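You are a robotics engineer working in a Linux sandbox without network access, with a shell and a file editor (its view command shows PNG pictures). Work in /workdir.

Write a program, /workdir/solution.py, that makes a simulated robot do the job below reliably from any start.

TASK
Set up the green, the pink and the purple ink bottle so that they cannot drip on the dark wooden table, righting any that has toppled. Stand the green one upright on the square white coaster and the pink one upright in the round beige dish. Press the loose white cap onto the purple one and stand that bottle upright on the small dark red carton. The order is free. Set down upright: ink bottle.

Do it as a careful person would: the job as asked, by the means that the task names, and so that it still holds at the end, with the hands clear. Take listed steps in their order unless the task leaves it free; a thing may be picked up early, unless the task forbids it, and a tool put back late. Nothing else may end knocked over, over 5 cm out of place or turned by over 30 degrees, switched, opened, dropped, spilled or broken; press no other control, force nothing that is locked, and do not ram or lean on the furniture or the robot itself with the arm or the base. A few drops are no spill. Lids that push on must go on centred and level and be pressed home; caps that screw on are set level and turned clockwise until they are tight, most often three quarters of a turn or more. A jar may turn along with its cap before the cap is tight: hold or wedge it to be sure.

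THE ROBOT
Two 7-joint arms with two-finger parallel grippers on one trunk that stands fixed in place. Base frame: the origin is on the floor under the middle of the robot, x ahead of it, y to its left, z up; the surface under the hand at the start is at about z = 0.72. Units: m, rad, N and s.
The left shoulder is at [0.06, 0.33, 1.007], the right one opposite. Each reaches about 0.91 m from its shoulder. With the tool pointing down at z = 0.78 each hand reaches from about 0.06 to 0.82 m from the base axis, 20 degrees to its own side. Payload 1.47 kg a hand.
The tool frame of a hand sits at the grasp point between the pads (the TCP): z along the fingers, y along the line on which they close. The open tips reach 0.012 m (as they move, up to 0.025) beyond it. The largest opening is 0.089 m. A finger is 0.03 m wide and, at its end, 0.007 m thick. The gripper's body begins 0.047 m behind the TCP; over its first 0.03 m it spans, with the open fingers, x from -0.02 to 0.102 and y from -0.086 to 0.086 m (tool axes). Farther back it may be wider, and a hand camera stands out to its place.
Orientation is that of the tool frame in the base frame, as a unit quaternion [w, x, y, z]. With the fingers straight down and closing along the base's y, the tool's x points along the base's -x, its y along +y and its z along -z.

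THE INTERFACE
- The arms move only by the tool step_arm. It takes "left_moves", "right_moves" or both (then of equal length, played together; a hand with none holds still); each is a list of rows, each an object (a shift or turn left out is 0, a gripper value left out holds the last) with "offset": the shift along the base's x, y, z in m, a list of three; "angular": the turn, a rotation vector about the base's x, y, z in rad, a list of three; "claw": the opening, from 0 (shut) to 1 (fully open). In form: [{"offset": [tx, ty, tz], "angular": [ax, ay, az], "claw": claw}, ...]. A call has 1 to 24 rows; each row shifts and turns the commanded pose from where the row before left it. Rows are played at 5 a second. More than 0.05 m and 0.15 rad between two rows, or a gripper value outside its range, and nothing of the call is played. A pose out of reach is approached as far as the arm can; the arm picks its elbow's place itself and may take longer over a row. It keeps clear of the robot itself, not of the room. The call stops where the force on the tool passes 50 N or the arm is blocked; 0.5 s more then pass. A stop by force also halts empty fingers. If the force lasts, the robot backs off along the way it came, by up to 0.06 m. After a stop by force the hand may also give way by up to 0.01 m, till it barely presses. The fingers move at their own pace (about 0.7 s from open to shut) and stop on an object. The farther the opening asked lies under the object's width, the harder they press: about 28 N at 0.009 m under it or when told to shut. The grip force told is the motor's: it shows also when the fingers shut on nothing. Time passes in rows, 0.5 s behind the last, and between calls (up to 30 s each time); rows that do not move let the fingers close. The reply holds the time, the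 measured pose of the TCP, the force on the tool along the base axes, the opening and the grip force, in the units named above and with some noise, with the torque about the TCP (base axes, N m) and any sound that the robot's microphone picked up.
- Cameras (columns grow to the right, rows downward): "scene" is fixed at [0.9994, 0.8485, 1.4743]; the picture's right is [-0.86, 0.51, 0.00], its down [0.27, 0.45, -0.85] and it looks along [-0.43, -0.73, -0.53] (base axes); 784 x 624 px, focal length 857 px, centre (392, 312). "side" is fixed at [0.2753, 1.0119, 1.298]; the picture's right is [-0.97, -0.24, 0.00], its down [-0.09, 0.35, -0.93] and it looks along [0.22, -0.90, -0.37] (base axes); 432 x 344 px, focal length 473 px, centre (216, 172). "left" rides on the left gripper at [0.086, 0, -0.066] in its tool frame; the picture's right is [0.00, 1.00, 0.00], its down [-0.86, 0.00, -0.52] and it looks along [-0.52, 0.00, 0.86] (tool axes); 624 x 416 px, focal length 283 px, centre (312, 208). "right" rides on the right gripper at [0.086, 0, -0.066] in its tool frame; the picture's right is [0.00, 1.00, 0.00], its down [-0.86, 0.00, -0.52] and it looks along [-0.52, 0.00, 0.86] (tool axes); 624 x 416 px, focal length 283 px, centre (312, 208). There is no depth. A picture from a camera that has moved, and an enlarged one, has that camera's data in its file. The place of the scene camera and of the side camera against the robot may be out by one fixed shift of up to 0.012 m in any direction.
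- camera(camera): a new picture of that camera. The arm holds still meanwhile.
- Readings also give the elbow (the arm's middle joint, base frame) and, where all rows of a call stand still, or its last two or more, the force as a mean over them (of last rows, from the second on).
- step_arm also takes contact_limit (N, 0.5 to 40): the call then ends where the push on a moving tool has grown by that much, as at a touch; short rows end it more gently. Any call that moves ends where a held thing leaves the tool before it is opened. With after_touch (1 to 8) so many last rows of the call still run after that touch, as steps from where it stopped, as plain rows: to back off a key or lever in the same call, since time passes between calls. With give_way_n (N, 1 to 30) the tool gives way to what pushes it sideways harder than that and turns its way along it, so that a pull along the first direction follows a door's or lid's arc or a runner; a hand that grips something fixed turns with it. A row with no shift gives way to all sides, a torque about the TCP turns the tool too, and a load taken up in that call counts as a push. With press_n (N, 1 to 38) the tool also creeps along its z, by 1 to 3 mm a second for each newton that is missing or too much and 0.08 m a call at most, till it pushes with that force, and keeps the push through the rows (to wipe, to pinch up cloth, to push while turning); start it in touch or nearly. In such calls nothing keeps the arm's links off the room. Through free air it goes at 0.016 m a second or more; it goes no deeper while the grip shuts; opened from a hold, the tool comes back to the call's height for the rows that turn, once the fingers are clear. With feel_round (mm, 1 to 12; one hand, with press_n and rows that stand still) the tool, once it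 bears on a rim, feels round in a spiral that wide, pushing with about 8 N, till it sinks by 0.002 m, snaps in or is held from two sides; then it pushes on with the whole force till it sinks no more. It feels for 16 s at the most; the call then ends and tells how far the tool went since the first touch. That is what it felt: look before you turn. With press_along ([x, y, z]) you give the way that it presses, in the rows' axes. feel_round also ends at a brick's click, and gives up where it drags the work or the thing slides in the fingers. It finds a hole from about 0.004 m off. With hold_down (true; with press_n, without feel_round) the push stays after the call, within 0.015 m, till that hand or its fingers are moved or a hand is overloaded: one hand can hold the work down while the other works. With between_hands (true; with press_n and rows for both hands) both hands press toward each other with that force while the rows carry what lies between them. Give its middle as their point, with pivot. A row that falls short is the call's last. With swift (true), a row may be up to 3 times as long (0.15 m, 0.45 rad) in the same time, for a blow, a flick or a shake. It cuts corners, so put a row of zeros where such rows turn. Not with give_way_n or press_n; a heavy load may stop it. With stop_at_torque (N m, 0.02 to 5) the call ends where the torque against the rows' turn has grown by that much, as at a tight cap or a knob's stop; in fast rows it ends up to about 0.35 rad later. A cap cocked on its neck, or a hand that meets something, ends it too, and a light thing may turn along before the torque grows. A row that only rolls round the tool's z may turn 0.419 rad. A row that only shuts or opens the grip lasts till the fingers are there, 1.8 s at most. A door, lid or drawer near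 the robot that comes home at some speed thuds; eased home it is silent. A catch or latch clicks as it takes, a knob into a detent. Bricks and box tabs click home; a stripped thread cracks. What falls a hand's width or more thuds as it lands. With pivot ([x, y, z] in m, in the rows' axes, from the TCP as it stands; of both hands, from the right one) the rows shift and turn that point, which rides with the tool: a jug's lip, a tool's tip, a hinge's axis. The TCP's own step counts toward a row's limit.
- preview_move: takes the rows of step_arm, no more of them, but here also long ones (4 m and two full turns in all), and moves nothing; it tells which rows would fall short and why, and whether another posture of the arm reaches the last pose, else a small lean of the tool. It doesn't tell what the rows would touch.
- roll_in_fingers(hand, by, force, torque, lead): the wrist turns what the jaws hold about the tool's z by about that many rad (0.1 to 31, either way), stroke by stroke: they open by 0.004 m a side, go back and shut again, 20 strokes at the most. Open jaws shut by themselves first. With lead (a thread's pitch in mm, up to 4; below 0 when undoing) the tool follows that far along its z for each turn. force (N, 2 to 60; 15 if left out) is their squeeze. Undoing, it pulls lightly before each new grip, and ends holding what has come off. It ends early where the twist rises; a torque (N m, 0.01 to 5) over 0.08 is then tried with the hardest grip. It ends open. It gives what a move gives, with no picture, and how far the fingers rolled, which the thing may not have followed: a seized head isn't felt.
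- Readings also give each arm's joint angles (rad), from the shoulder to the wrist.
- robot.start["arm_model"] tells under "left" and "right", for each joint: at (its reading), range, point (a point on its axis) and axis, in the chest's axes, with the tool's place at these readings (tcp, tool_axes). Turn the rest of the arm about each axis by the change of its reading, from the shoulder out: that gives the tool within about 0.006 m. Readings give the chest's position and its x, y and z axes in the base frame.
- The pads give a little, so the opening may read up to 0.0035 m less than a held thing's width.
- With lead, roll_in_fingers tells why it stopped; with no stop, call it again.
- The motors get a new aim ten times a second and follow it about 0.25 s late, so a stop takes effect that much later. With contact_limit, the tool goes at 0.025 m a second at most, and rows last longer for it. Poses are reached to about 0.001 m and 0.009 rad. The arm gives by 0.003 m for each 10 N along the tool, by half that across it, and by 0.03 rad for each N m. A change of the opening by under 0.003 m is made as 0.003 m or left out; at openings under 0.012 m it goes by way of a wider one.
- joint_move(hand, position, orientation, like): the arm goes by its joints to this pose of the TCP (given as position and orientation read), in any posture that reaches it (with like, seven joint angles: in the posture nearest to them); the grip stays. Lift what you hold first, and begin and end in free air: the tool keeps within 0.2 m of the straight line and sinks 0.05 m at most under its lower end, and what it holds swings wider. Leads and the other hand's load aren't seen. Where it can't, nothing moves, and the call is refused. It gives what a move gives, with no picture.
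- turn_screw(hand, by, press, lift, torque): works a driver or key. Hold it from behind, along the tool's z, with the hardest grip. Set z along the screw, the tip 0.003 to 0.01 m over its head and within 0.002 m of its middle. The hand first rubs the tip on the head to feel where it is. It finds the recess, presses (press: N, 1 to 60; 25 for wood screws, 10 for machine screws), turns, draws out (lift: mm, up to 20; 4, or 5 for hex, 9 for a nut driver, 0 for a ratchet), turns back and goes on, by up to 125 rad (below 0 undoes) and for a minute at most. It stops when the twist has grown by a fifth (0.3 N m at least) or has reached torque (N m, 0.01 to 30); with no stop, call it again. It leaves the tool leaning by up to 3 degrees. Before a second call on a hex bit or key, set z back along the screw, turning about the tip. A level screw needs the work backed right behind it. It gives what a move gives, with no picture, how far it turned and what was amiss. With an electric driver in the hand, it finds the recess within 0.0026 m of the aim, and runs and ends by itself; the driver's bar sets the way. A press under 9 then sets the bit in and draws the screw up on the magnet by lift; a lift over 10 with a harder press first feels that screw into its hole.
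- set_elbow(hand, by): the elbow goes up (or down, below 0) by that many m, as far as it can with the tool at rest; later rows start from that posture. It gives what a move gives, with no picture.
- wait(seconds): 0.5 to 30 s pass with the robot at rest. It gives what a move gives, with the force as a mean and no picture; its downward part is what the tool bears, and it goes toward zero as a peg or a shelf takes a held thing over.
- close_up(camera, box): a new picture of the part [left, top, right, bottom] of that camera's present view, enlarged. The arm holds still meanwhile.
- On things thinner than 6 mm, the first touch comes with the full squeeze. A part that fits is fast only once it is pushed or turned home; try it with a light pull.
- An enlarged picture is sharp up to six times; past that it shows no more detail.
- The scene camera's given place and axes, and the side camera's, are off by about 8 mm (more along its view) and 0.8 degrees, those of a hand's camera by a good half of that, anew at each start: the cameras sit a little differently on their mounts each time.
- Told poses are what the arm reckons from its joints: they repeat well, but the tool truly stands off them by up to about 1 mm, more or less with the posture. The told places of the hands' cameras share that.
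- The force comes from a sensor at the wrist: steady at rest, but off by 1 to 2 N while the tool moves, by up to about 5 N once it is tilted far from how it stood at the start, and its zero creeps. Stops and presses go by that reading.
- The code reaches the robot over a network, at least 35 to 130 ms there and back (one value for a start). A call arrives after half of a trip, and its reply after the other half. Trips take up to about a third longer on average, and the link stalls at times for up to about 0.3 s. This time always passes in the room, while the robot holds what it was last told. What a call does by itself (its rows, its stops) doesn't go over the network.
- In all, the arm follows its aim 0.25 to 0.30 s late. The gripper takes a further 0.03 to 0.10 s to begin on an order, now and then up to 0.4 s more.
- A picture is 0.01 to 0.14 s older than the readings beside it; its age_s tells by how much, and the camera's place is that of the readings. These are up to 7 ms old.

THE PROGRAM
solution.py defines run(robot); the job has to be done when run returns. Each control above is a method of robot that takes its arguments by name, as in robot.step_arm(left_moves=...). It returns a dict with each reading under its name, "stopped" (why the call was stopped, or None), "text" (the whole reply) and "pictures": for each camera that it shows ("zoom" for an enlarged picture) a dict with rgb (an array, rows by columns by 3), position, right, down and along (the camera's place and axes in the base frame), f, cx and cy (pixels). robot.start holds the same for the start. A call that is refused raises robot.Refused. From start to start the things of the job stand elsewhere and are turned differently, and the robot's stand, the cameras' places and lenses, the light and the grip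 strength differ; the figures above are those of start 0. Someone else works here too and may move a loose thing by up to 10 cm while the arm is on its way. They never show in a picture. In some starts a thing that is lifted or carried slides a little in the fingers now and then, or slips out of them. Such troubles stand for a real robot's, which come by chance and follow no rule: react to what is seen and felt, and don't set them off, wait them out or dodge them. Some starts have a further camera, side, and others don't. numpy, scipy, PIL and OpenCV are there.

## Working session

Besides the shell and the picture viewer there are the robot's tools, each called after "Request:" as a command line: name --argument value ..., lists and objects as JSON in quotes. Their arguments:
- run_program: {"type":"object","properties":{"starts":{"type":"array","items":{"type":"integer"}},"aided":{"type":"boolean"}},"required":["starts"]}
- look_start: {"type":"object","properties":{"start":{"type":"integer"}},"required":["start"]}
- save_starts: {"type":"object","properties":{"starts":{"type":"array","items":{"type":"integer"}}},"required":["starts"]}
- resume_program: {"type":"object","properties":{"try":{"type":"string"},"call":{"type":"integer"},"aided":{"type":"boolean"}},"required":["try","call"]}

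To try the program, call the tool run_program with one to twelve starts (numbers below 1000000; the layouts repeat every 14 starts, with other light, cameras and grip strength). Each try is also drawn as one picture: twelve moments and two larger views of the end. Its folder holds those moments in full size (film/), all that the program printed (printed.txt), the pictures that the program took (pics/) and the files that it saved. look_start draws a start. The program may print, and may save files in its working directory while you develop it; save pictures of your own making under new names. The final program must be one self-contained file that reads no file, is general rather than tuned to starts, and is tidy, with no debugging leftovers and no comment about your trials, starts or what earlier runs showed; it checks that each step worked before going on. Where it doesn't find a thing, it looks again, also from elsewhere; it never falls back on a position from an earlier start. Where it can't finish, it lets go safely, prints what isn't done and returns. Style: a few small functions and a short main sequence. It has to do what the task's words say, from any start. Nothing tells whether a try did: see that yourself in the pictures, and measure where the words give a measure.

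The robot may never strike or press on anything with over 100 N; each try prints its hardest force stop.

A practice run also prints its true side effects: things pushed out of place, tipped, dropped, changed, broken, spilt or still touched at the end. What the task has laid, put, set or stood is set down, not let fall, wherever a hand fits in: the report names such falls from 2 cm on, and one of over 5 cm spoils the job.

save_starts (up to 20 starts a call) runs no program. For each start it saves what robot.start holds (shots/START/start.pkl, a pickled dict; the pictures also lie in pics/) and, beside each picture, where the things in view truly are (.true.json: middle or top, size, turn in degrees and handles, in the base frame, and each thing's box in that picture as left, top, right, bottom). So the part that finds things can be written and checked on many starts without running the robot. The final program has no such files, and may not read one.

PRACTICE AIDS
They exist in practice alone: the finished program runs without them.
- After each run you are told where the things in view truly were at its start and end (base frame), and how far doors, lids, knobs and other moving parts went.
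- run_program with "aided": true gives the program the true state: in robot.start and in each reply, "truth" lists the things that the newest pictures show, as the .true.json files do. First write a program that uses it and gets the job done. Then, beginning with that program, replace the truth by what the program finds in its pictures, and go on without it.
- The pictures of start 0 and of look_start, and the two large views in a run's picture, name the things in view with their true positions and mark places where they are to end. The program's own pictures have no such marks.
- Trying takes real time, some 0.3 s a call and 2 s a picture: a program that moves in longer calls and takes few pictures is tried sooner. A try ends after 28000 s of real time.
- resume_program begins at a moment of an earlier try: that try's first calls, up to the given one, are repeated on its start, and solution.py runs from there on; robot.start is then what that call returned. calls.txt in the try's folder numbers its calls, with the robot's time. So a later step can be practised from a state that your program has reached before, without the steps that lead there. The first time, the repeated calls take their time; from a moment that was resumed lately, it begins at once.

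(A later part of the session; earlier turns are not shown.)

View /workdir/dev/m0.png

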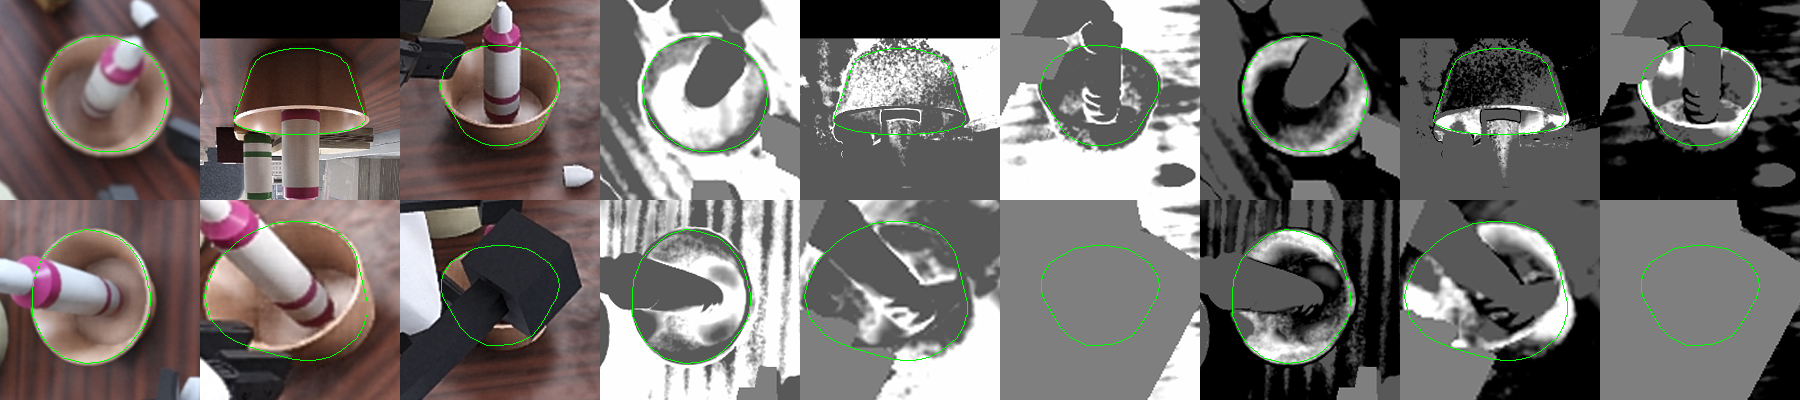

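```bash
cd /workdir/dev; wc -l p1_see.py p2_arm.py p3_job.py; cat mk.sh; cat p1_see.py
```

```text
  451 p1_see.py
  239 p2_arm.py
  554 p3_job.py
 1244 total
#!/bin/bash
cd /workdir/dev; cat p1_see.py p2_arm.py p3_job.py > sol.py
if [ "$1" = final ]; then cp sol.py ../solution.py; else cat sol.py hook.py > ../solution.py; fi
python -c "import sys; sys.path.insert(0,'/workdir/dev'); import sol" && wc -l sol.py
"""Stands three ink bottles on their coaster, dish and carton, and caps the purple one.

The robot surveys the table with both hand cameras, calibrates them against each other, fits
coloured models of the things to the pictures and plans collision-free grasps. It looks again
before every grasp and every set-down, and surveys anew whenever something is not as expected.
"""
import itertools
from dataclasses import dataclass, replace

import cv2
import numpy as np
from scipy import ndimage
from scipy.optimize import least_squares
from scipy.spatial import cKDTree
from scipy.spatial.transform import Rotation

X, Y, Z = np.eye(3)
SIGN = {"left": 1, "right": -1}
RANDOM = np.random.default_rng(0)


class Trouble(Exception):
    """A step did not work out: make things safe, look again and plan anew."""


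def unit(v):
    return v / np.linalg.norm(v, axis=-1, keepdims=True)


def turn(rotvec):
    return Rotation.from_rotvec(rotvec).as_matrix()


def spin(axis, angles):
    return turn(np.multiply.outer(angles, axis))


def rotvec(matrix):
    return Rotation.from_matrix(matrix).as_rotvec()


def heading(angle):
    return np.array([np.cos(angle), np.sin(angle), 0.0])


def along(axis, start=Z):
    """The least rotation that takes start to this axis."""
    return Rotation.align_vectors(axis, start)[0].as_matrix()


# ---------------------------------------------------------------- shapes

# Ranges of hue (degrees), chroma and lightness, in log colour against the camera's white.
COLOURS = {
    "table": ((-29, 2), (0.13, 0.9), (-3.0, -0.35)),
    "green": ((-165, -95), (0.17, 3.0), (-3.0, 1.0)),
    "pink": ((18, 46), (0.42, 3.0), (-1.8, 1.0)),
    "purple": ((33, 95), (0.07, 0.42), (-0.95, 1.0)),
    "red": ((2, 34), (0.17, 0.66), (-3.0, -0.25)),
    "beige": ((-51, -25), (0.11, 0.5), (-0.85, 1.0)),
    "white": ((-999, 999), (-1.0, 0.11), (-0.75, 1.0)),
}
COLOUR = {name: i for i, name in enumerate(COLOURS)}


@dataclass
class Shape:
    """Surface samples (z up from the middle of the base) with area vectors and colours."""
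    points: np.ndarray
    areas: np.ndarray
    colours: np.ndarray
    radius: float
    height: float

    def __getitem__(self, pick):
        return replace(self, points=self.points[pick], areas=self.areas[pick], colours=self.colours[pick])


def lattice(area, spacing):
    i = np.arange(int(area / spacing ** 2) + 12) + 0.5
    return i / len(i), i * 0.6180339887 % 1


def lathe(profile, spacing):
    """A body of revolution; each (height, radius, colour) ends a band of that colour."""
    parts = []
    for (h0, r0, _), (h1, r1, colour) in zip([(0, 0, None)] + profile, profile):
        s, t = lattice(np.pi * (r0 + r1) * np.hypot(h1 - h0, r1 - r0), spacing)
        r, cos, sin = r0 + s * (r1 - r0), np.cos(2 * np.pi * t), np.sin(2 * np.pi * t)
        normals = np.c_[(h1 - h0) * cos, (h1 - h0) * sin, np.full(len(s), r0 - r1)]
        parts.append((np.c_[r * cos, r * sin, h0 + s * (h1 - h0)],
                      normals * (2 * np.pi * r / len(s))[:, None], np.full(len(s), COLOUR[colour])))
    return Shape(*map(np.concatenate, zip(*parts)), max(r for _, r, _ in profile), profile[-1][0])


def block(size, colour, spacing):
    parts = []
    for normal in (X, -X, Y, -Y, Z):
        u, v = np.roll(normal, 1) * size, np.roll(normal, 2) * size
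        area = np.linalg.norm(np.cross(u, v))
        s, t = lattice(area, spacing)
        points = (normal + Z) * size / 2 + np.outer(s - 0.5, u) + np.outer(t - 0.5, v)
        parts.append((points, np.tile(normal * area / len(s), (len(s), 1)), np.full(len(s), COLOUR[colour])))
    return Shape(*map(np.concatenate, zip(*parts)), min(size[:2]) / 2, size[2])


def cap_profile(h):
    return [(h, 0.0075, "white"), (h + 0.0135, 0.0075, "white"),
            (h + 0.022, 0.0023, "white"), (h + 0.022, 0, "white")]


def bottle(colour, r, h, capped):
    profile = [(0, r, colour), (0.009, r, colour), (0.23 * h, r, "white"), (0.31 * h, r, colour),
               (h - 0.0152, r, "white"), (h - 0.0072, r, colour)]
    top = [(h - 0.0018, 0.0075, colour), (h, 0.0075, colour)] + cap_profile(h)[1:]
    return lathe(profile + (top if capped else [(h, 0.0055, colour), (h, 0, colour)]), 0.0028)


SHAPES = {
    "green": bottle("green", 0.0155, 0.08, True),
    "pink": bottle("pink", 0.0135, 0.09, True),
    "purple": bottle("purple", 0.0135, 0.09, False),
    "coaster": block(np.array([0.095, 0.095, 0.004]), "white", 0.003),
    "dish": lathe([(0, 0.034, "beige"), (0.036, 0.047, "beige"), (0.036, 0, "beige")], 0.004),
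    "carton": block(np.array([0.08, 0.07, 0.06]), "red", 0.0045),
    "cap": lathe(cap_profile(0), 0.0012),
}
CAPPED_PURPLE = bottle("purple", 0.0135, 0.09, True)
PLACES = {"green": "coaster", "pink": "dish", "purple": "carton"}


@dataclass
class Thing:
    name: str
    shape: Shape
    p: np.ndarray
    R: np.ndarray

    @property
    def axis(self):
        return self.R[:, 2]

    @property
    def upright(self):
        return self.axis[2] > np.cos(0.14)

    @property
    def middle(self):
        return self.at(self.shape.height / 2)

    @property
    def points(self):
        return self.p + self.shape.points @ self.R.T

    def at(self, height):
        return self.p + height * self.axis

    def carried(self, p, R):
        """From the frame of a tool with this pose into the base frame."""
        return replace(self, p=p + R @ self.p, R=R @ self.R)

    def gripped(self, p, R):
        """Into the frame of a tool with this pose, centred between its fingers."""
        middle, axis = (self.middle - p) @ R * [1, 0, 1], unit(self.axis @ R * [1, 0, 1])
        return replace(self, p=middle - axis * self.shape.height / 2, R=turn(Y * np.arctan2(axis[0], axis[2])))


# ---------------------------------------------------------------- seeing

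def white_of(rgb):
    pixels = rgb[::3, ::3].reshape(-1, 3) + 1.0
    pixels = pixels[(pixels.max(1) < 250) & (pixels.max(1) < 1.35 * pixels.min(1))]
    return np.median(pixels[pixels.min(1) >= np.percentile(pixels.min(1), 75)], axis=0)


class View:
    """A picture, its camera's pose, and how well each pixel agrees with each colour (0: hidden)."""

    def __init__(self, camera, picture, blinds=()):
        self.camera, self.rgb, self.f, self.blinds = camera, picture["rgb"], picture["f"], blinds
        self.centre = np.array([picture["cx"], picture["cy"]])
        self.p = np.array(picture["position"], float)
        self.R = np.column_stack([picture["right"], picture["down"], picture["along"]])

    def develop(self, mount, white):
        self.p, self.R = self.p + self.R @ mount[:3], self.R @ turn(mount[3:])
        log = np.log((cv2.GaussianBlur(self.rgb.astype(np.float32), (0, 0), 0.8) + 8) / np.float32(white + 8))
        a, b = log[..., 0] - log[..., 1], log[..., 2] - log[..., 1]
        values = np.degrees(np.arctan2(b, a)), np.hypot(a, b), log.mean(2)
        maps = [np.min([np.minimum(v - low, high - v) / soft
                        for v, (low, high), soft in zip(values, ranges, (6, 0.04, 0.2))], axis=0)
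                for ranges in COLOURS.values()]
        maps = np.clip(np.dstack(maps), -1, 1)
        maps = np.maximum(maps, -0.3 - 0.7 * np.maximum(maps[..., :1], 0))  # bare table speaks most against
        free = np.ones(a.shape, np.uint8)
        for part in self.blinds:
            if ((part - self.p) @ self.R[:, 2]).min() > 0.02:
                cv2.fillConvexPoly(free, cv2.convexHull(np.int32(self.project(part))), 0)
        self.maps = np.pad(maps * free[..., None], ((1, 1), (1, 1), (0, 0))).astype(np.float32)
        return self

    def project(self, points):
        local = (points - self.p) @ self.R
        return local[..., :2] / np.maximum(local[..., 2:], 1e-3) * self.f + self.centre

    def pixels(self, points):
        """Indices into maps; what is out of the picture lands on their empty border."""
        uv = self.project(points) + 1
        rows, columns, _ = self.maps.shape
        return np.clip(uv[..., 1], 0, rows - 1).astype(int), np.clip(uv[..., 0], 0, columns - 1).astype(int)

    def read(self, shape, p, R, colours=None):
        """For a batch of poses: each sample's apparent area and its pixel's agreement."""
        points = p[:, None] + shape.points @ R.transpose(0, 2, 1)
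        eye = np.einsum("kij,ki->kj", R, self.p - p)
        facing = eye @ shape.areas.T - (shape.areas * shape.points).sum(1)
        range2 = (eye ** 2).sum(1)[:, None] - 2 * eye @ shape.points.T + (shape.points ** 2).sum(1)
        colours = shape.colours if colours is None else colours
        return np.maximum(facing, 0) / range2 ** 1.5, self.maps[(*self.pixels(points), colours)]


def features(view, table):
    """SIFT features of the picture as seen from straight above, with their rays."""
    lens = np.array([[view.f, 0, view.centre[0] - 0.5], [0, view.f, view.centre[1] - 0.5], [0, 0, 1]])
    warp = lens @ view.R.T @ np.column_stack([Y / 1000, X / 1000, [0.35, -0.45, table + 0.015] - view.p])
    grey = cv2.warpPerspective(cv2.cvtColor(view.rgb, cv2.COLOR_RGB2GRAY), warp, (900, 750),
                               flags=cv2.WARP_INVERSE_MAP | cv2.INTER_CUBIC)
    sift = cv2.SIFT_create(contrastThreshold=0.012, enable_precise_upscale=True)
    keys, codes = sift.detectAndCompute(grey, None)
    return unit(np.array([(*k.pt, 1) for k in keys]).reshape(-1, 3) @ (np.linalg.inv(lens) @ warp).T), codes


def calibrate(views, table):
    """How each camera truly sits on its mount (shift, turn), and the table's true height."""
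    found = [features(view, table) for view in views]
    pairs = [(i, j, found[i][0][a.queryIdx], found[j][0][a.trainIdx])
             for i, j in itertools.combinations(range(len(views)), 2) if min(len(found[i][0]), len(found[j][0])) > 2
             for a, b in cv2.BFMatcher().knnMatch(found[i][1], found[j][1], k=2) if a.distance < 0.8 * b.distance]
    first, second, rays1, rays2 = map(np.array, zip(*pairs))
    cameras = ["left", "right", "scene"]
    owner = [cameras.index(view.camera) for view in views]
    told_p, told_R = np.array([view.p for view in views]), np.array([view.R for view in views])
    prior = np.repeat([0.004, 0.008] * 2 + [0.012, 0.015] + [0.0002, 0.0004] * len(views), 3)

    def meet(x, use):
        """How far the paired rays miss each other, and at what height."""
        mounts = x.reshape(-1, 6)[owner] + x.reshape(-1, 6)[3:]
        p, R = told_p + np.einsum("nij,nj->ni", told_R, mounts[:, :3]), told_R @ turn(mounts[:, 3:])
        a = np.einsum("nij,nj->ni", R[first[use]], rays1[use])
        b = np.einsum("nij,nj->ni", R[second[use]], rays2[use])
        base, normal = p[second[use]] - p[first[use]], np.cross(a, b)
        reach = (np.cross(base, b) * normal).sum(1) / (normal ** 2).sum(1)
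        return (base * unit(normal)).sum(1), p[first[use], 2] + reach * a[:, 2]

    def residuals(x):
        miss, height = meet(x, use)
        return np.r_[miss * 4 / gate, x / prior, np.full(4, (height[flat].mean() - table) / 0.001)]

    x, level = np.zeros(len(prior)), table
    for gate, window in ((0.03, 0.012), (0.005, 0.006), (0.002, 0.003), (0.002, 0.003)):
        miss, height = meet(x, slice(None))
        use = (abs(miss) < gate) & (height > table - 0.04) & (height < table + 0.18)
        level = np.median(height[use & (abs(height - level) < 2 * window)])
        flat = abs(height[use] - level) < window
        x = least_squares(residuals, x, loss="soft_l1", x_scale=prior, ftol=1e-5).x
        level = np.median(meet(x, use)[1][flat])
    return dict(zip(cameras, x.reshape(-1, 6))), level


def agreement(shape, p, R, views):
    """For a batch of poses: the share of the least agreeing colour that shows where it is in view."""
    groups = (shape.colours[:, None] == np.unique(shape.colours)).astype(float)
    shown = seen = 0
    for view in views:
        area, agrees = view.read(shape, p, R)
        shown += (area * (agrees > 0)) @ groups / (area @ groups + 1e-12)
        seen += (area * (agrees != 0)) @ groups / (area @ groups + 1e-12)
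    return (shown / np.maximum(seen, len(views) / 2)).min(1)


def colour_volume(views, cells):
    """For each cell and colour: the share of the views that show this colour there."""
    shown = seen = 0
    for view in views:
        agrees = view.maps[view.pixels(cells)]
        shown, seen = shown + np.uint8(agrees > 0), seen + np.uint8(agrees[..., :1] != 0)
    return shown / np.maximum(seen, np.float32(len(views) / 2))


def shows(thing, views):
    return any(agreement(thing.shape, thing.p[None], thing.R[None], [view])[0] > 0.35 for view in views)


def gain(thing, p, R, views):
    """By what share of the visible surface these poses match better than the present one."""
    score, total = 0, 1e-9
    for view in views:
        area, agrees = view.read(thing.shape, np.r_[thing.p[None], p], np.r_[thing.R[None], R])
        area = area * np.sum((view.p - thing.middle) ** 2)
        seen = (area * (agrees != 0)).sum(1) + 1e-9
        score += (area * agrees).sum(1) * seen[0] / np.maximum(seen, 0.6 * seen[0])
        total += seen[0]
    return (score[1:] - score[0]) / total


def fit(thing, views, shifts, turns=(), rounds=10, doubt=0.0):
    """Moves the thing by mixes of these shifts and turns to match the views; doubt holds it back."""
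    basis = np.array([(*s, 0, 0, 0) for s in shifts] + [(0, 0, 0, *t) for t in turns])

    def poses(mixes):
        R = turn(mixes @ basis[:, 3:])
        return thing.middle + mixes @ basis[:, :3] + R @ (thing.p - thing.middle), R @ thing.R

    mean, spread = np.zeros(len(basis)), np.eye(len(basis))
    for _ in range(rounds):
        tries = mean + RANDOM.normal(size=(20 * len(basis), len(basis))) @ np.linalg.cholesky(spread).T
        costs = doubt * (tries ** 2).sum(1) - gain(thing, *poses(tries), views)
        best = tries[np.argsort(costs)[:len(tries) // 4]]
        spread = 0.75 * (best - mean).T @ (best - mean) / len(best) + 0.1 * spread
        mean = best.mean(0)
    return Thing(thing.name, thing.shape, *poses(mean))


def settle(thing, views, table, reach):
    """Fits a thing that is at rest, within about this reach of where it is supposed."""
    if thing.name not in PLACES:
        thing = replace(thing, p=np.r_[thing.p[:2], table + thing.shape.radius * (not thing.upright)])
        return fit(thing, views, [X * reach, Y * reach], [Z * reach * (30 if thing.upright else 100)])
    sideways = thing.R.T[:2] * min(reach / thing.shape.height * 3, 0.3)
    thing = fit(thing, views, np.eye(3) * reach, sideways)
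    if thing.axis[2] > 0.98:
        thing = replace(thing, p=thing.middle - Z * thing.shape.height / 2, R=np.eye(3))
        if abs(thing.p[2] - table) < 0.0025:
            return fit(replace(thing, p=np.r_[thing.p[:2], table]), views, [X * 0.001, Y * 0.001], rounds=6)
        return fit(thing, views, np.eye(3) * 0.001, rounds=6)
    return thing


def halo(thing, views):
    """How much the thing's own colour goes on beyond its outline (0 to 1)."""
    shares = []
    for view in views:
        outline = view.project(thing.points)
        outline = outline[cv2.convexHull(np.float32(outline), returnPoints=False)[:, 0]]
        outline = outline + unit(outline - outline.mean(0)) * view.f * 0.007 / np.linalg.norm(thing.p - view.p)
        ring = np.linspace(outline, np.roll(outline, 1, 0), 4, endpoint=False).reshape(-1, 2)
        u, v = np.clip(ring + 1, 0, np.array(view.maps.shape[1::-1]) - 1).astype(int).T
        shares += list(view.maps[v, u, np.bincount(thing.shape.colours).argmax()])
    return np.mean([s > 0 for s in shares if s] or [1])


def merit(thing, views):
    """How believable it is that the thing rests here."""
    propped = 0.15 < abs(thing.axis[2]) < 0.95
    blending = halo(thing, views) * (0.3 if thing.name in PLACES else 1)
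    return agreement(thing.shape, thing.p[None], thing.R[None], views)[0] - blending - 0.05 * propped


CELL = 0.005


def grid(table):
    return np.stack(np.meshgrid(np.arange(0.3, 0.97, CELL), np.arange(-0.45, 0.45, CELL),
                                table + np.arange(0.5, 34) * CELL, indexing="ij"), axis=-1)


def guesses(name, shape, volume, cells):
    """Batches of poses that would explain the strongest blobs of the thing's colour."""
    blob, angles = volume[..., shape.colours[0]], np.arange(0, 2 * np.pi, 0.2)
    lying = [[along(heading(a) * np.cos(rise) + Z * np.sin(rise)) for a in angles] for rise in (0, 0.35, -0.35, 0.7)]
    if name in PLACES:
        blob, stances = ndimage.gaussian_filter(blob, 0.8), [[np.eye(3)]] + lying
        shoulder = shape.points[shape.colours == shape.colours[0], 2].max()
        anchors = np.outer([0.05, 0.27, 0.85, 0.92, 1], shoulder * Z)
    else:
        layer, size = int(shape.height * 0.45 / CELL), shape.radius / CELL / 2
        blob, cells = blob[:, :, layer:layer + 1], cells[:, :, layer:layer + 1]
        blob = ndimage.gaussian_filter(blob, size) - 0.7 * ndimage.gaussian_filter(blob, 2.5 * size)
        stances = [[np.eye(3)], *np.split(np.array(lying[0]), 4)] if name == "cap" else np.split(spin(Z, angles / 2), 4)
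        anchors = [(layer + 0.5) * CELL * Z + aside * shape.radius * heading(a)
                   for aside, a in [(0, 0), *itertools.product([0.55], range(6))]]
    peaks = np.argwhere(blob == ndimage.maximum_filter(blob, 5))
    for peak, turns in itertools.product(peaks[np.argsort(-blob[tuple(peaks.T)])[:6]], stances):
        poses = [(cells[tuple(peak)] - R @ anchor, R) for anchor in anchors for R in turns]
        yield map(np.array, zip(*poses))


def find(name, shape, views, volume, cells, table, known, last=None):
    """The pose that fits best, be it where the thing was last seen or at a blob of its colour."""
    candidates = [replace(last, shape=shape[::3])] if last else []
    for p, R in guesses(name, shape, volume, cells):
        best = agreement(shape[::4], p, R, views).argmax()
        thing = Thing(name, shape[::3], p[best], R[best])
        if all(np.linalg.norm(other.points - thing.middle, axis=1).min() > 0.009 for other in known if name == "cap"):
            candidates.append(thing)
    candidates.sort(key=lambda thing: -merit(thing, views))
    thing = max((settle(t, views, table, 0.005) for t in candidates[:4]), key=lambda t: merit(t, views))
    return settle(replace(thing, shape=shape), views, table, 0.0015)


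def vacated(thing, views):
    """Whether bare table shows where the thing was."""
    bare = own = 0
    for view in (view for view in views if unit(view.p - thing.middle)[2] > 0.3):
        area, agrees = view.read(thing.shape, thing.p[None], thing.R[None])
        table = view.read(thing.shape, thing.p[None], thing.R[None], COLOUR["table"])[1]
        bare += area[table > 0.5].sum() / area.sum()
        own += area[agrees > 0].sum() / area.sum()
    return bare > max(0.4, 0.6 * own)


def registered(views, thing):
    """The views that show this thing well, each shifted to show it exactly at its place."""
    for view in views:
        seen = fit(thing, [view], view.R.T[:2] * 0.0012)
        if shows(seen, [view]):
            view.p = view.p + thing.p - seen.p
            yield view


def surroundings(top):
    """Points that fill the space of the stacks left of this table top and of the lamp right of it."""
    (front, right, z), left = top.min(0), top[:, 1].max()
    spaces = (np.mgrid[front + 0.07:1.05:0.025, left + 0.04:left + 0.3:0.025, z + 0.27:z:-0.025],
              np.mgrid[front + 0.3:1.05:0.025, right - 0.14:right - 0.35:-0.025, z + 0.36:z:-0.025])
    return np.concatenate([space.reshape(3, -1).T for space in spaces])


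def carve(views, cells, things):
    """Points of whatever else stands on or by the table, and the middles of its freest patches."""
    table = np.array([view.maps[(*view.pixels(cells), COLOUR["table"])] for view in views])
    seen, through = (table != 0).sum(0), (table > 0.9).sum(0)
    bare = ndimage.binary_opening((table[..., 0] > 0).sum(0) >= np.maximum(3, seen[..., 0] / 2), np.ones((3, 3)))
    patches = ndimage.label(bare)[0]
    bare &= np.bincount(patches.ravel())[patches] > 150
    if not bare.any():
        raise Trouble("the table is not in view")
    top, known = np.zeros((2, *bare.shape), np.uint8)
    cv2.fillConvexPoly(top, cv2.convexHull(np.int32(np.argwhere(bare)[:, ::-1])), 1)
    for thing in things:
        footprint = np.int32(np.round((thing.points - cells[0, 0, 0])[:, 1::-1] / CELL))
        cv2.fillConvexPoly(known, cv2.convexHull(footprint), 1)
    solid = (through == 0) & (seen >= 3)
    solid[..., 0] = ndimage.binary_opening(solid[..., 0] & ndimage.binary_erosion(top), np.ones((3, 3)))
    solid[ndimage.binary_dilation(known, iterations=2)] = False
    for k in range(1, solid.shape[2]):  # only what rises from the table, with little overhang
        solid[..., k] &= ndimage.maximum_filter(solid[..., k - 1], 3 if k % 6 == 1 else 1)
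    room = ndimage.distance_transform_edt(top & ~solid.any(2) & (known == 0)) * (cells[:, :, 0, 0] < 0.6)
    peaks = (room == ndimage.maximum_filter(room, 9)) & (room >= min(room.max(), 6))
    free = cells[peaks][np.argsort(-room[peaks])[:8], 0] - Z * CELL / 2
    return np.r_[cells[solid & ~ndimage.binary_erosion(solid)], surroundings(cells[bare][:, 0])], free
```

```bash
cd /workdir/dev; cat p2_arm.py
```

```text
# ---------------------------------------------------------------- arms and hands

UPPER_ARM, FOREARM, WRIST = np.array([[0.0525, 0, 0.293], [-0.0775, 0, 0.3425], [-0.076, 0, 0.2468]])
FLANGE = np.diag([-1.0, -1, 1])
JOINT_RANGES = np.array([[-3.05, -2.02, -3.05, -0.05, -3.05, -1.65, -3.05], [3.05, 2.05, 3.05, 3.15, 3.05, 3.1, 3.05]])
FINGER_TIP = 0.025
FULL_OPENING = 0.089
STAND_OFF = 0.07


def leaning(yaw, lean):
    """The tool's axes when it leans from straight down towards a heading, the camera on top."""
    return spin(Z, yaw) @ spin(Y, -lean) @ np.diag([1.0, -1, -1])


def effort(q, other):
    """How unlike two postures are."""
    return (q - other) ** 2 @ [0.3, 1, 0.3, 1, 1, 1, 1]


def hand_boxes(opening, held=None):
    """Low and high corners of boxes round the hand's +y half and its load, in the tool's frame."""
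    w = opening / 2
    boxes = [((-0.015, w, 0.012), (0.015, w + 0.007, FINGER_TIP)),
             ((-0.015, w, -0.016), (0.015, w + 0.013, 0.012)),
             ((-0.016, w, -0.033), (0.016, w + 0.026, -0.016)),
             ((-0.02, w, -0.047), (0.02, w + 0.044, -0.033)),
             ((-0.027, -1, -0.09), (0.027, max(0.051, w + 0.05), -0.047)),
             ((-0.04, -1, -0.16), (0.04, 0.052, -0.09)),
             ((-0.052, -1, -0.3), (0.052, 0.052, -0.16)),
             ((0, -1, -0.13), (0.103, 0.013, -0.049))]
    if held:
        r = held.shape.radius
        boxes += [(held.at(h) - r, held.at(h) + r) for h in np.linspace(r, held.shape.height - r, 5)]
    return np.array(boxes)


def lowest(p, R, boxes):
    """The height of the lowest corner of the boxes and their mirror images."""
    picks = itertools.product((0, 1), (-1, 1), (0, 1))
    corners = np.concatenate([np.c_[boxes[:, i, 0], side * boxes[:, 1, 1], boxes[:, k, 2]] for i, side, k in picks])
    return p[..., 2] + (R[..., 2, :] @ corners.T).min(-1)


def kept_above(floor, p, R, opening):
    """How far back along its axis the tool must stay for its fingertips to clear the floor."""
    return np.maximum(floor + 0.002 - lowest(p, R, hand_boxes(opening)[:1]), 0) / np.maximum(-R[..., 2, 2], 0.01)


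class Obstacles:
    def __init__(self, points, table):
        self.points, self.table, self.tree = points, table, cKDTree(points)

    def distance(self, points):
        return np.minimum(self.tree.query(points, distance_upper_bound=0.13)[0], points[:, 2] - self.table)

    def gap(self, p, R, boxes):
        """The room round a tool's boxes, up to 0.03 m; below zero where something is inside."""
        local = (self.points[self.points[:, 2] > lowest(p, R, boxes) - 0.03] - p) @ R
        local[:, 1] = abs(local[:, 1])
        local = local[((local > boxes[:, 0].min(0) - 0.03) & (local < boxes[:, 1].max(0) + 0.03)).all(1), None]
        return np.maximum(boxes[:, 0] - local, local - boxes[:, 1]).max(2).min(initial=0.03)


class Arm:
    """The kinematics of one arm."""

    def __init__(self, name):
        self.name, self.sign = name, SIGN[name]
        self.shoulder = np.array([0.06, 0.33 * self.sign, 1.007])
        self.senses = np.array([-self.sign, 1] * 3 + [-self.sign])

    def links(self, q):
        """Elbow, wrist and the tool's pose for these joint angles."""
        frames = list(itertools.accumulate(map(spin, [Z, Y] * 4, (q * self.senses).T), np.matmul))
        elbow = self.shoulder + frames[2] @ UPPER_ARM
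        wrist = elbow + frames[3] @ FOREARM
        return elbow, wrist, wrist + frames[5] @ WRIST, frames[6] @ FLANGE

    def postures(self, p, R):
        """Joint angles that reach a batch of poses, sampled by the last joint, and the pose of each."""
        pose, q7, flipped = map(np.ravel, np.meshgrid(range(len(p)), np.linspace(-2.9, 2.9, 59), (False, True)))
        last = R[pose] @ FLANGE @ spin(Z, -q7)
        reach = np.einsum("nij,ni->nj", last, p[pose] - self.shoulder) - WRIST
        a, b = np.linalg.norm([UPPER_ARM, FOREARM], axis=1)
        cos4 = ((reach ** 2).sum(1) - a ** 2 - b ** 2) / (2 * a * b)
        q4 = np.arccos(np.clip(cos4, -1, 1)) + np.arccos(UPPER_ARM @ FOREARM / a / b)
        arm = spin(Y, -q4) @ UPPER_ARM + FOREARM
        sin5 = -reach[:, 1] / arm[:, 0]
        q5 = np.arctan2(sin5, np.where(flipped, -1, 1) * np.sqrt(np.maximum(1 - sin5 ** 2, 0)))
        q6 = np.arctan2(arm[:, 0] * np.cos(q5), arm[:, 2]) - np.arctan2(reach[:, 0], reach[:, 2])
        upper = last @ spin(Y, -q6) @ spin(Z, -q5) @ spin(Y, -q4)
        lean = np.where(upper[:, 0, 2] >= upper[:, 2, 0], 1, -1)
        q1, q3 = np.arctan2(*(lean * upper[:, 1::-1, 2].T)), np.arctan2(lean * upper[:, 2, 1], -lean * upper[:, 2, 0])
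        q2 = lean * np.arccos(np.clip(upper[:, 2, 2], -1, 1))
        q = np.c_[q1, q2, q3, q4, q5, (q6 + 2.4) % (2 * np.pi) - 2.4, q7] * self.senses
        valid = (abs(cos4) < 1) & (abs(sin5) < 1)
        return q[valid], pose[valid]

    def strain(self, q, obstacles):
        """Low where the elbow is up and in, the wrist is clear and no joint is near its end."""
        elbow, wrist, _, _ = self.links(q)
        excess = np.c_[(0.2 - np.minimum(q - JOINT_RANGES[0], JOINT_RANGES[1] - q)) / 0.07, (0.7 - q[:, 3]) / 0.08,
                       (abs(self.sign * elbow[:, 1] - 0.31) - 0.18) / 0.02, (-0.12 - elbow[:, 0]) / 0.02,
                       (0.2 - wrist[:, 0]) / 0.02, (0.09 - obstacles.distance(wrist)) / 0.008]
        return np.exp(excess).sum(1) + 2 * (1.3 - elbow[:, 2]) + 0.02 * (q[:, ::2] ** 2).sum(1) + 0.3 * (q[:, 5] < 0)

    def best_postures(self, p, R, obstacles, near=None, loyalty=0.05):
        """For a batch of poses: the least strain (infinite if out of reach) and its joint angles."""
        q, pose = self.postures(p, R)
        cost = self.strain(q, obstacles)
        if near is not None:
            cost += loyalty * effort(q, np.broadcast_to(near, (len(p), 7))[pose])
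        costs, best, order = np.full(len(p), np.inf), np.zeros((len(p), 7)), np.argsort(-cost)
        costs[pose[order]], best[pose[order]] = cost[order], q[order]
        return costs, best

    def raised(self, q, levels, obstacles):
        """Postures like q with the tool raised to these levels, or as near to them as it reaches."""
        _, _, p, R = self.links(np.tile(q, (len(levels), 1)))
        start = p[0, 2]
        p[:, 2] = np.maximum(levels, start)
        costs, postures = self.best_postures(p, R, obstacles, q, 3)
        heights, postures = np.r_[start, p[costs < 9, 2]], np.r_[[q], postures[costs < 9]]
        return postures[abs(heights - p[:, 2, None]).argmin(1)]

    def route(self, first, last, obstacles, bulge=np.zeros(3)):
        """Postures that change evenly from first to last while the tool keeps to a line or a bow."""
        shares = np.linspace(0, 1, int(abs(last - first).max() / 0.7) + 2 + bulge.any())
        path = first + np.outer(shares, last - first)
        _, _, p, R = self.links(path)
        p = p[0] + np.outer(shares, p[-1] - p[0]) + np.outer(np.sin(np.pi * shares), bulge)
        costs, postures = self.best_postures(p, R, obstacles, path, 3)
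        return np.where(((costs < 9) & (shares % 1 > 0))[:, None], postures, path)


class Hand(Arm):
    def __init__(self, robot, name, readings):
        super().__init__(name)
        self.robot, self.readings, self.other = robot, readings, None
        self.held = None  # the thing in the fingers, in the tool's frame
        self.engaged = None  # the opening that frees the fingers, while they are round a thing

    @property
    def pose(self):
        w, x, y, z = self.readings[self.name + "_orientation"]
        return np.array(self.readings[self.name + "_position"]), Rotation.from_quat([x, y, z, w]).as_matrix()

    @property
    def joints(self):
        return np.array(self.readings[self.name + "_joint angles"])

    @property
    def width(self):
        return self.readings[self.name + "_gripper_width"]

    @property
    def load(self):
        return self.held.carried(*self.pose)

    def parts(self, count):
        """Lattices of points that fill the convex parts of the hand and the forearm."""
        (p, R), (elbow, wrist, _, _) = self.pose, self.links(self.joints)
        steps = np.array(list(itertools.product(np.linspace(0, 1, count), repeat=3)))
        boxes = np.maximum(hand_boxes(self.width), [-1, 0, -1])
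        forearm = np.linspace(elbow, wrist, count)[:, None] + (steps - 0.5) * 0.11
        return [p + (low + steps * (high - low)) * [1, side, 1] @ R.T
                for low, high in boxes for side in (1, -1)] + [forearm.reshape(-1, 3)]

    def check_load(self):
        if self.held and self.width < 2 * self.held.shape.radius - 0.0045:
            name, self.held = self.held.name, None
            raise Trouble(f"the {name} left the fingers")

    def note(self, reply, may_stop):
        self.readings.update(reply)
        self.check_load()
        self.other.check_load()
        if reply["stopped"] and not may_stop:
            raise Trouble(f"the {self.name} hand was stopped: {reply['stopped']}")
        return reply

    def play(self, rows, may_stop=True, **options):
        return self.note(self.robot.step_arm(**{self.name + "_moves": rows}, **options), may_stop)

    def swing(self, start, q):
        """Follows a straight line through joint space, in shorter legs where long ones are refused."""
        length, (_, _, (p,), (R,)) = abs(q - start).max(), self.links(q[None])
        if length < 1:
            orientation = np.roll(Rotation.from_matrix(R).as_quat(), 1).tolist()
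            try:
                return self.note(self.robot.joint_move(hand=self.name, position=p.tolist(), orientation=orientation,
                                                       like=q.tolist()), False)
            except self.robot.Refused:
                if length < 0.2:
                    return self.move(p, R)
        self.swing(start, (start + q) / 2)
        self.swing((start + q) / 2, q)

    def move(self, p, R=None, **options):
        """Moves the tool on a short straight line."""
        start, R0 = self.pose
        shift, twist = p - start, np.zeros(3) if R is None else rotvec(R @ R0.T)
        count = int(max(np.linalg.norm(shift), np.linalg.norm(twist) / 3) / 0.035) + 1
        row = {"offset": (shift / count).tolist(), "angular": (twist / count).tolist()}
        self.play([row] * count, False, **options)
        if np.linalg.norm(self.pose[0] - p) > 0.008:
            raise Trouble(f"the {self.name} hand fell short")

    def move_exactly(self, p, R, **options):
        self.move(p, R, **options)
        for _ in range(3):
            error = p - self.pose[0]
            if np.linalg.norm(error) > 0.0006:
                self.play([{"offset": (0.6 * error).tolist()}, {}])

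    def touch_down(self, most):
        """Sinks gently until the hand meets something; returns whether it did."""
        rows = [{"offset": [0, 0, -0.0012]}] * min(24, int(most / 0.0012))
        return bool(self.play(rows, contact_limit=2)["stopped"])

    def set_fingers(self, opening):
        self.play([{"claw": opening / FULL_OPENING}])

    def grip(self, thing):
        diameter = 2 * thing.shape.radius
        self.set_fingers(diameter - 0.009)
        if not -0.004 < self.width - diameter < 0.002:
            raise Trouble(f"the fingers did not close on the {thing.name}")
        self.held = thing.gripped(*self.pose)

    def let_go(self):
        self.held = None
        self.set_fingers(self.engaged)
        p, R = self.pose
        self.engaged = None
        self.move(p - STAND_OFF * R[:, 2])
```

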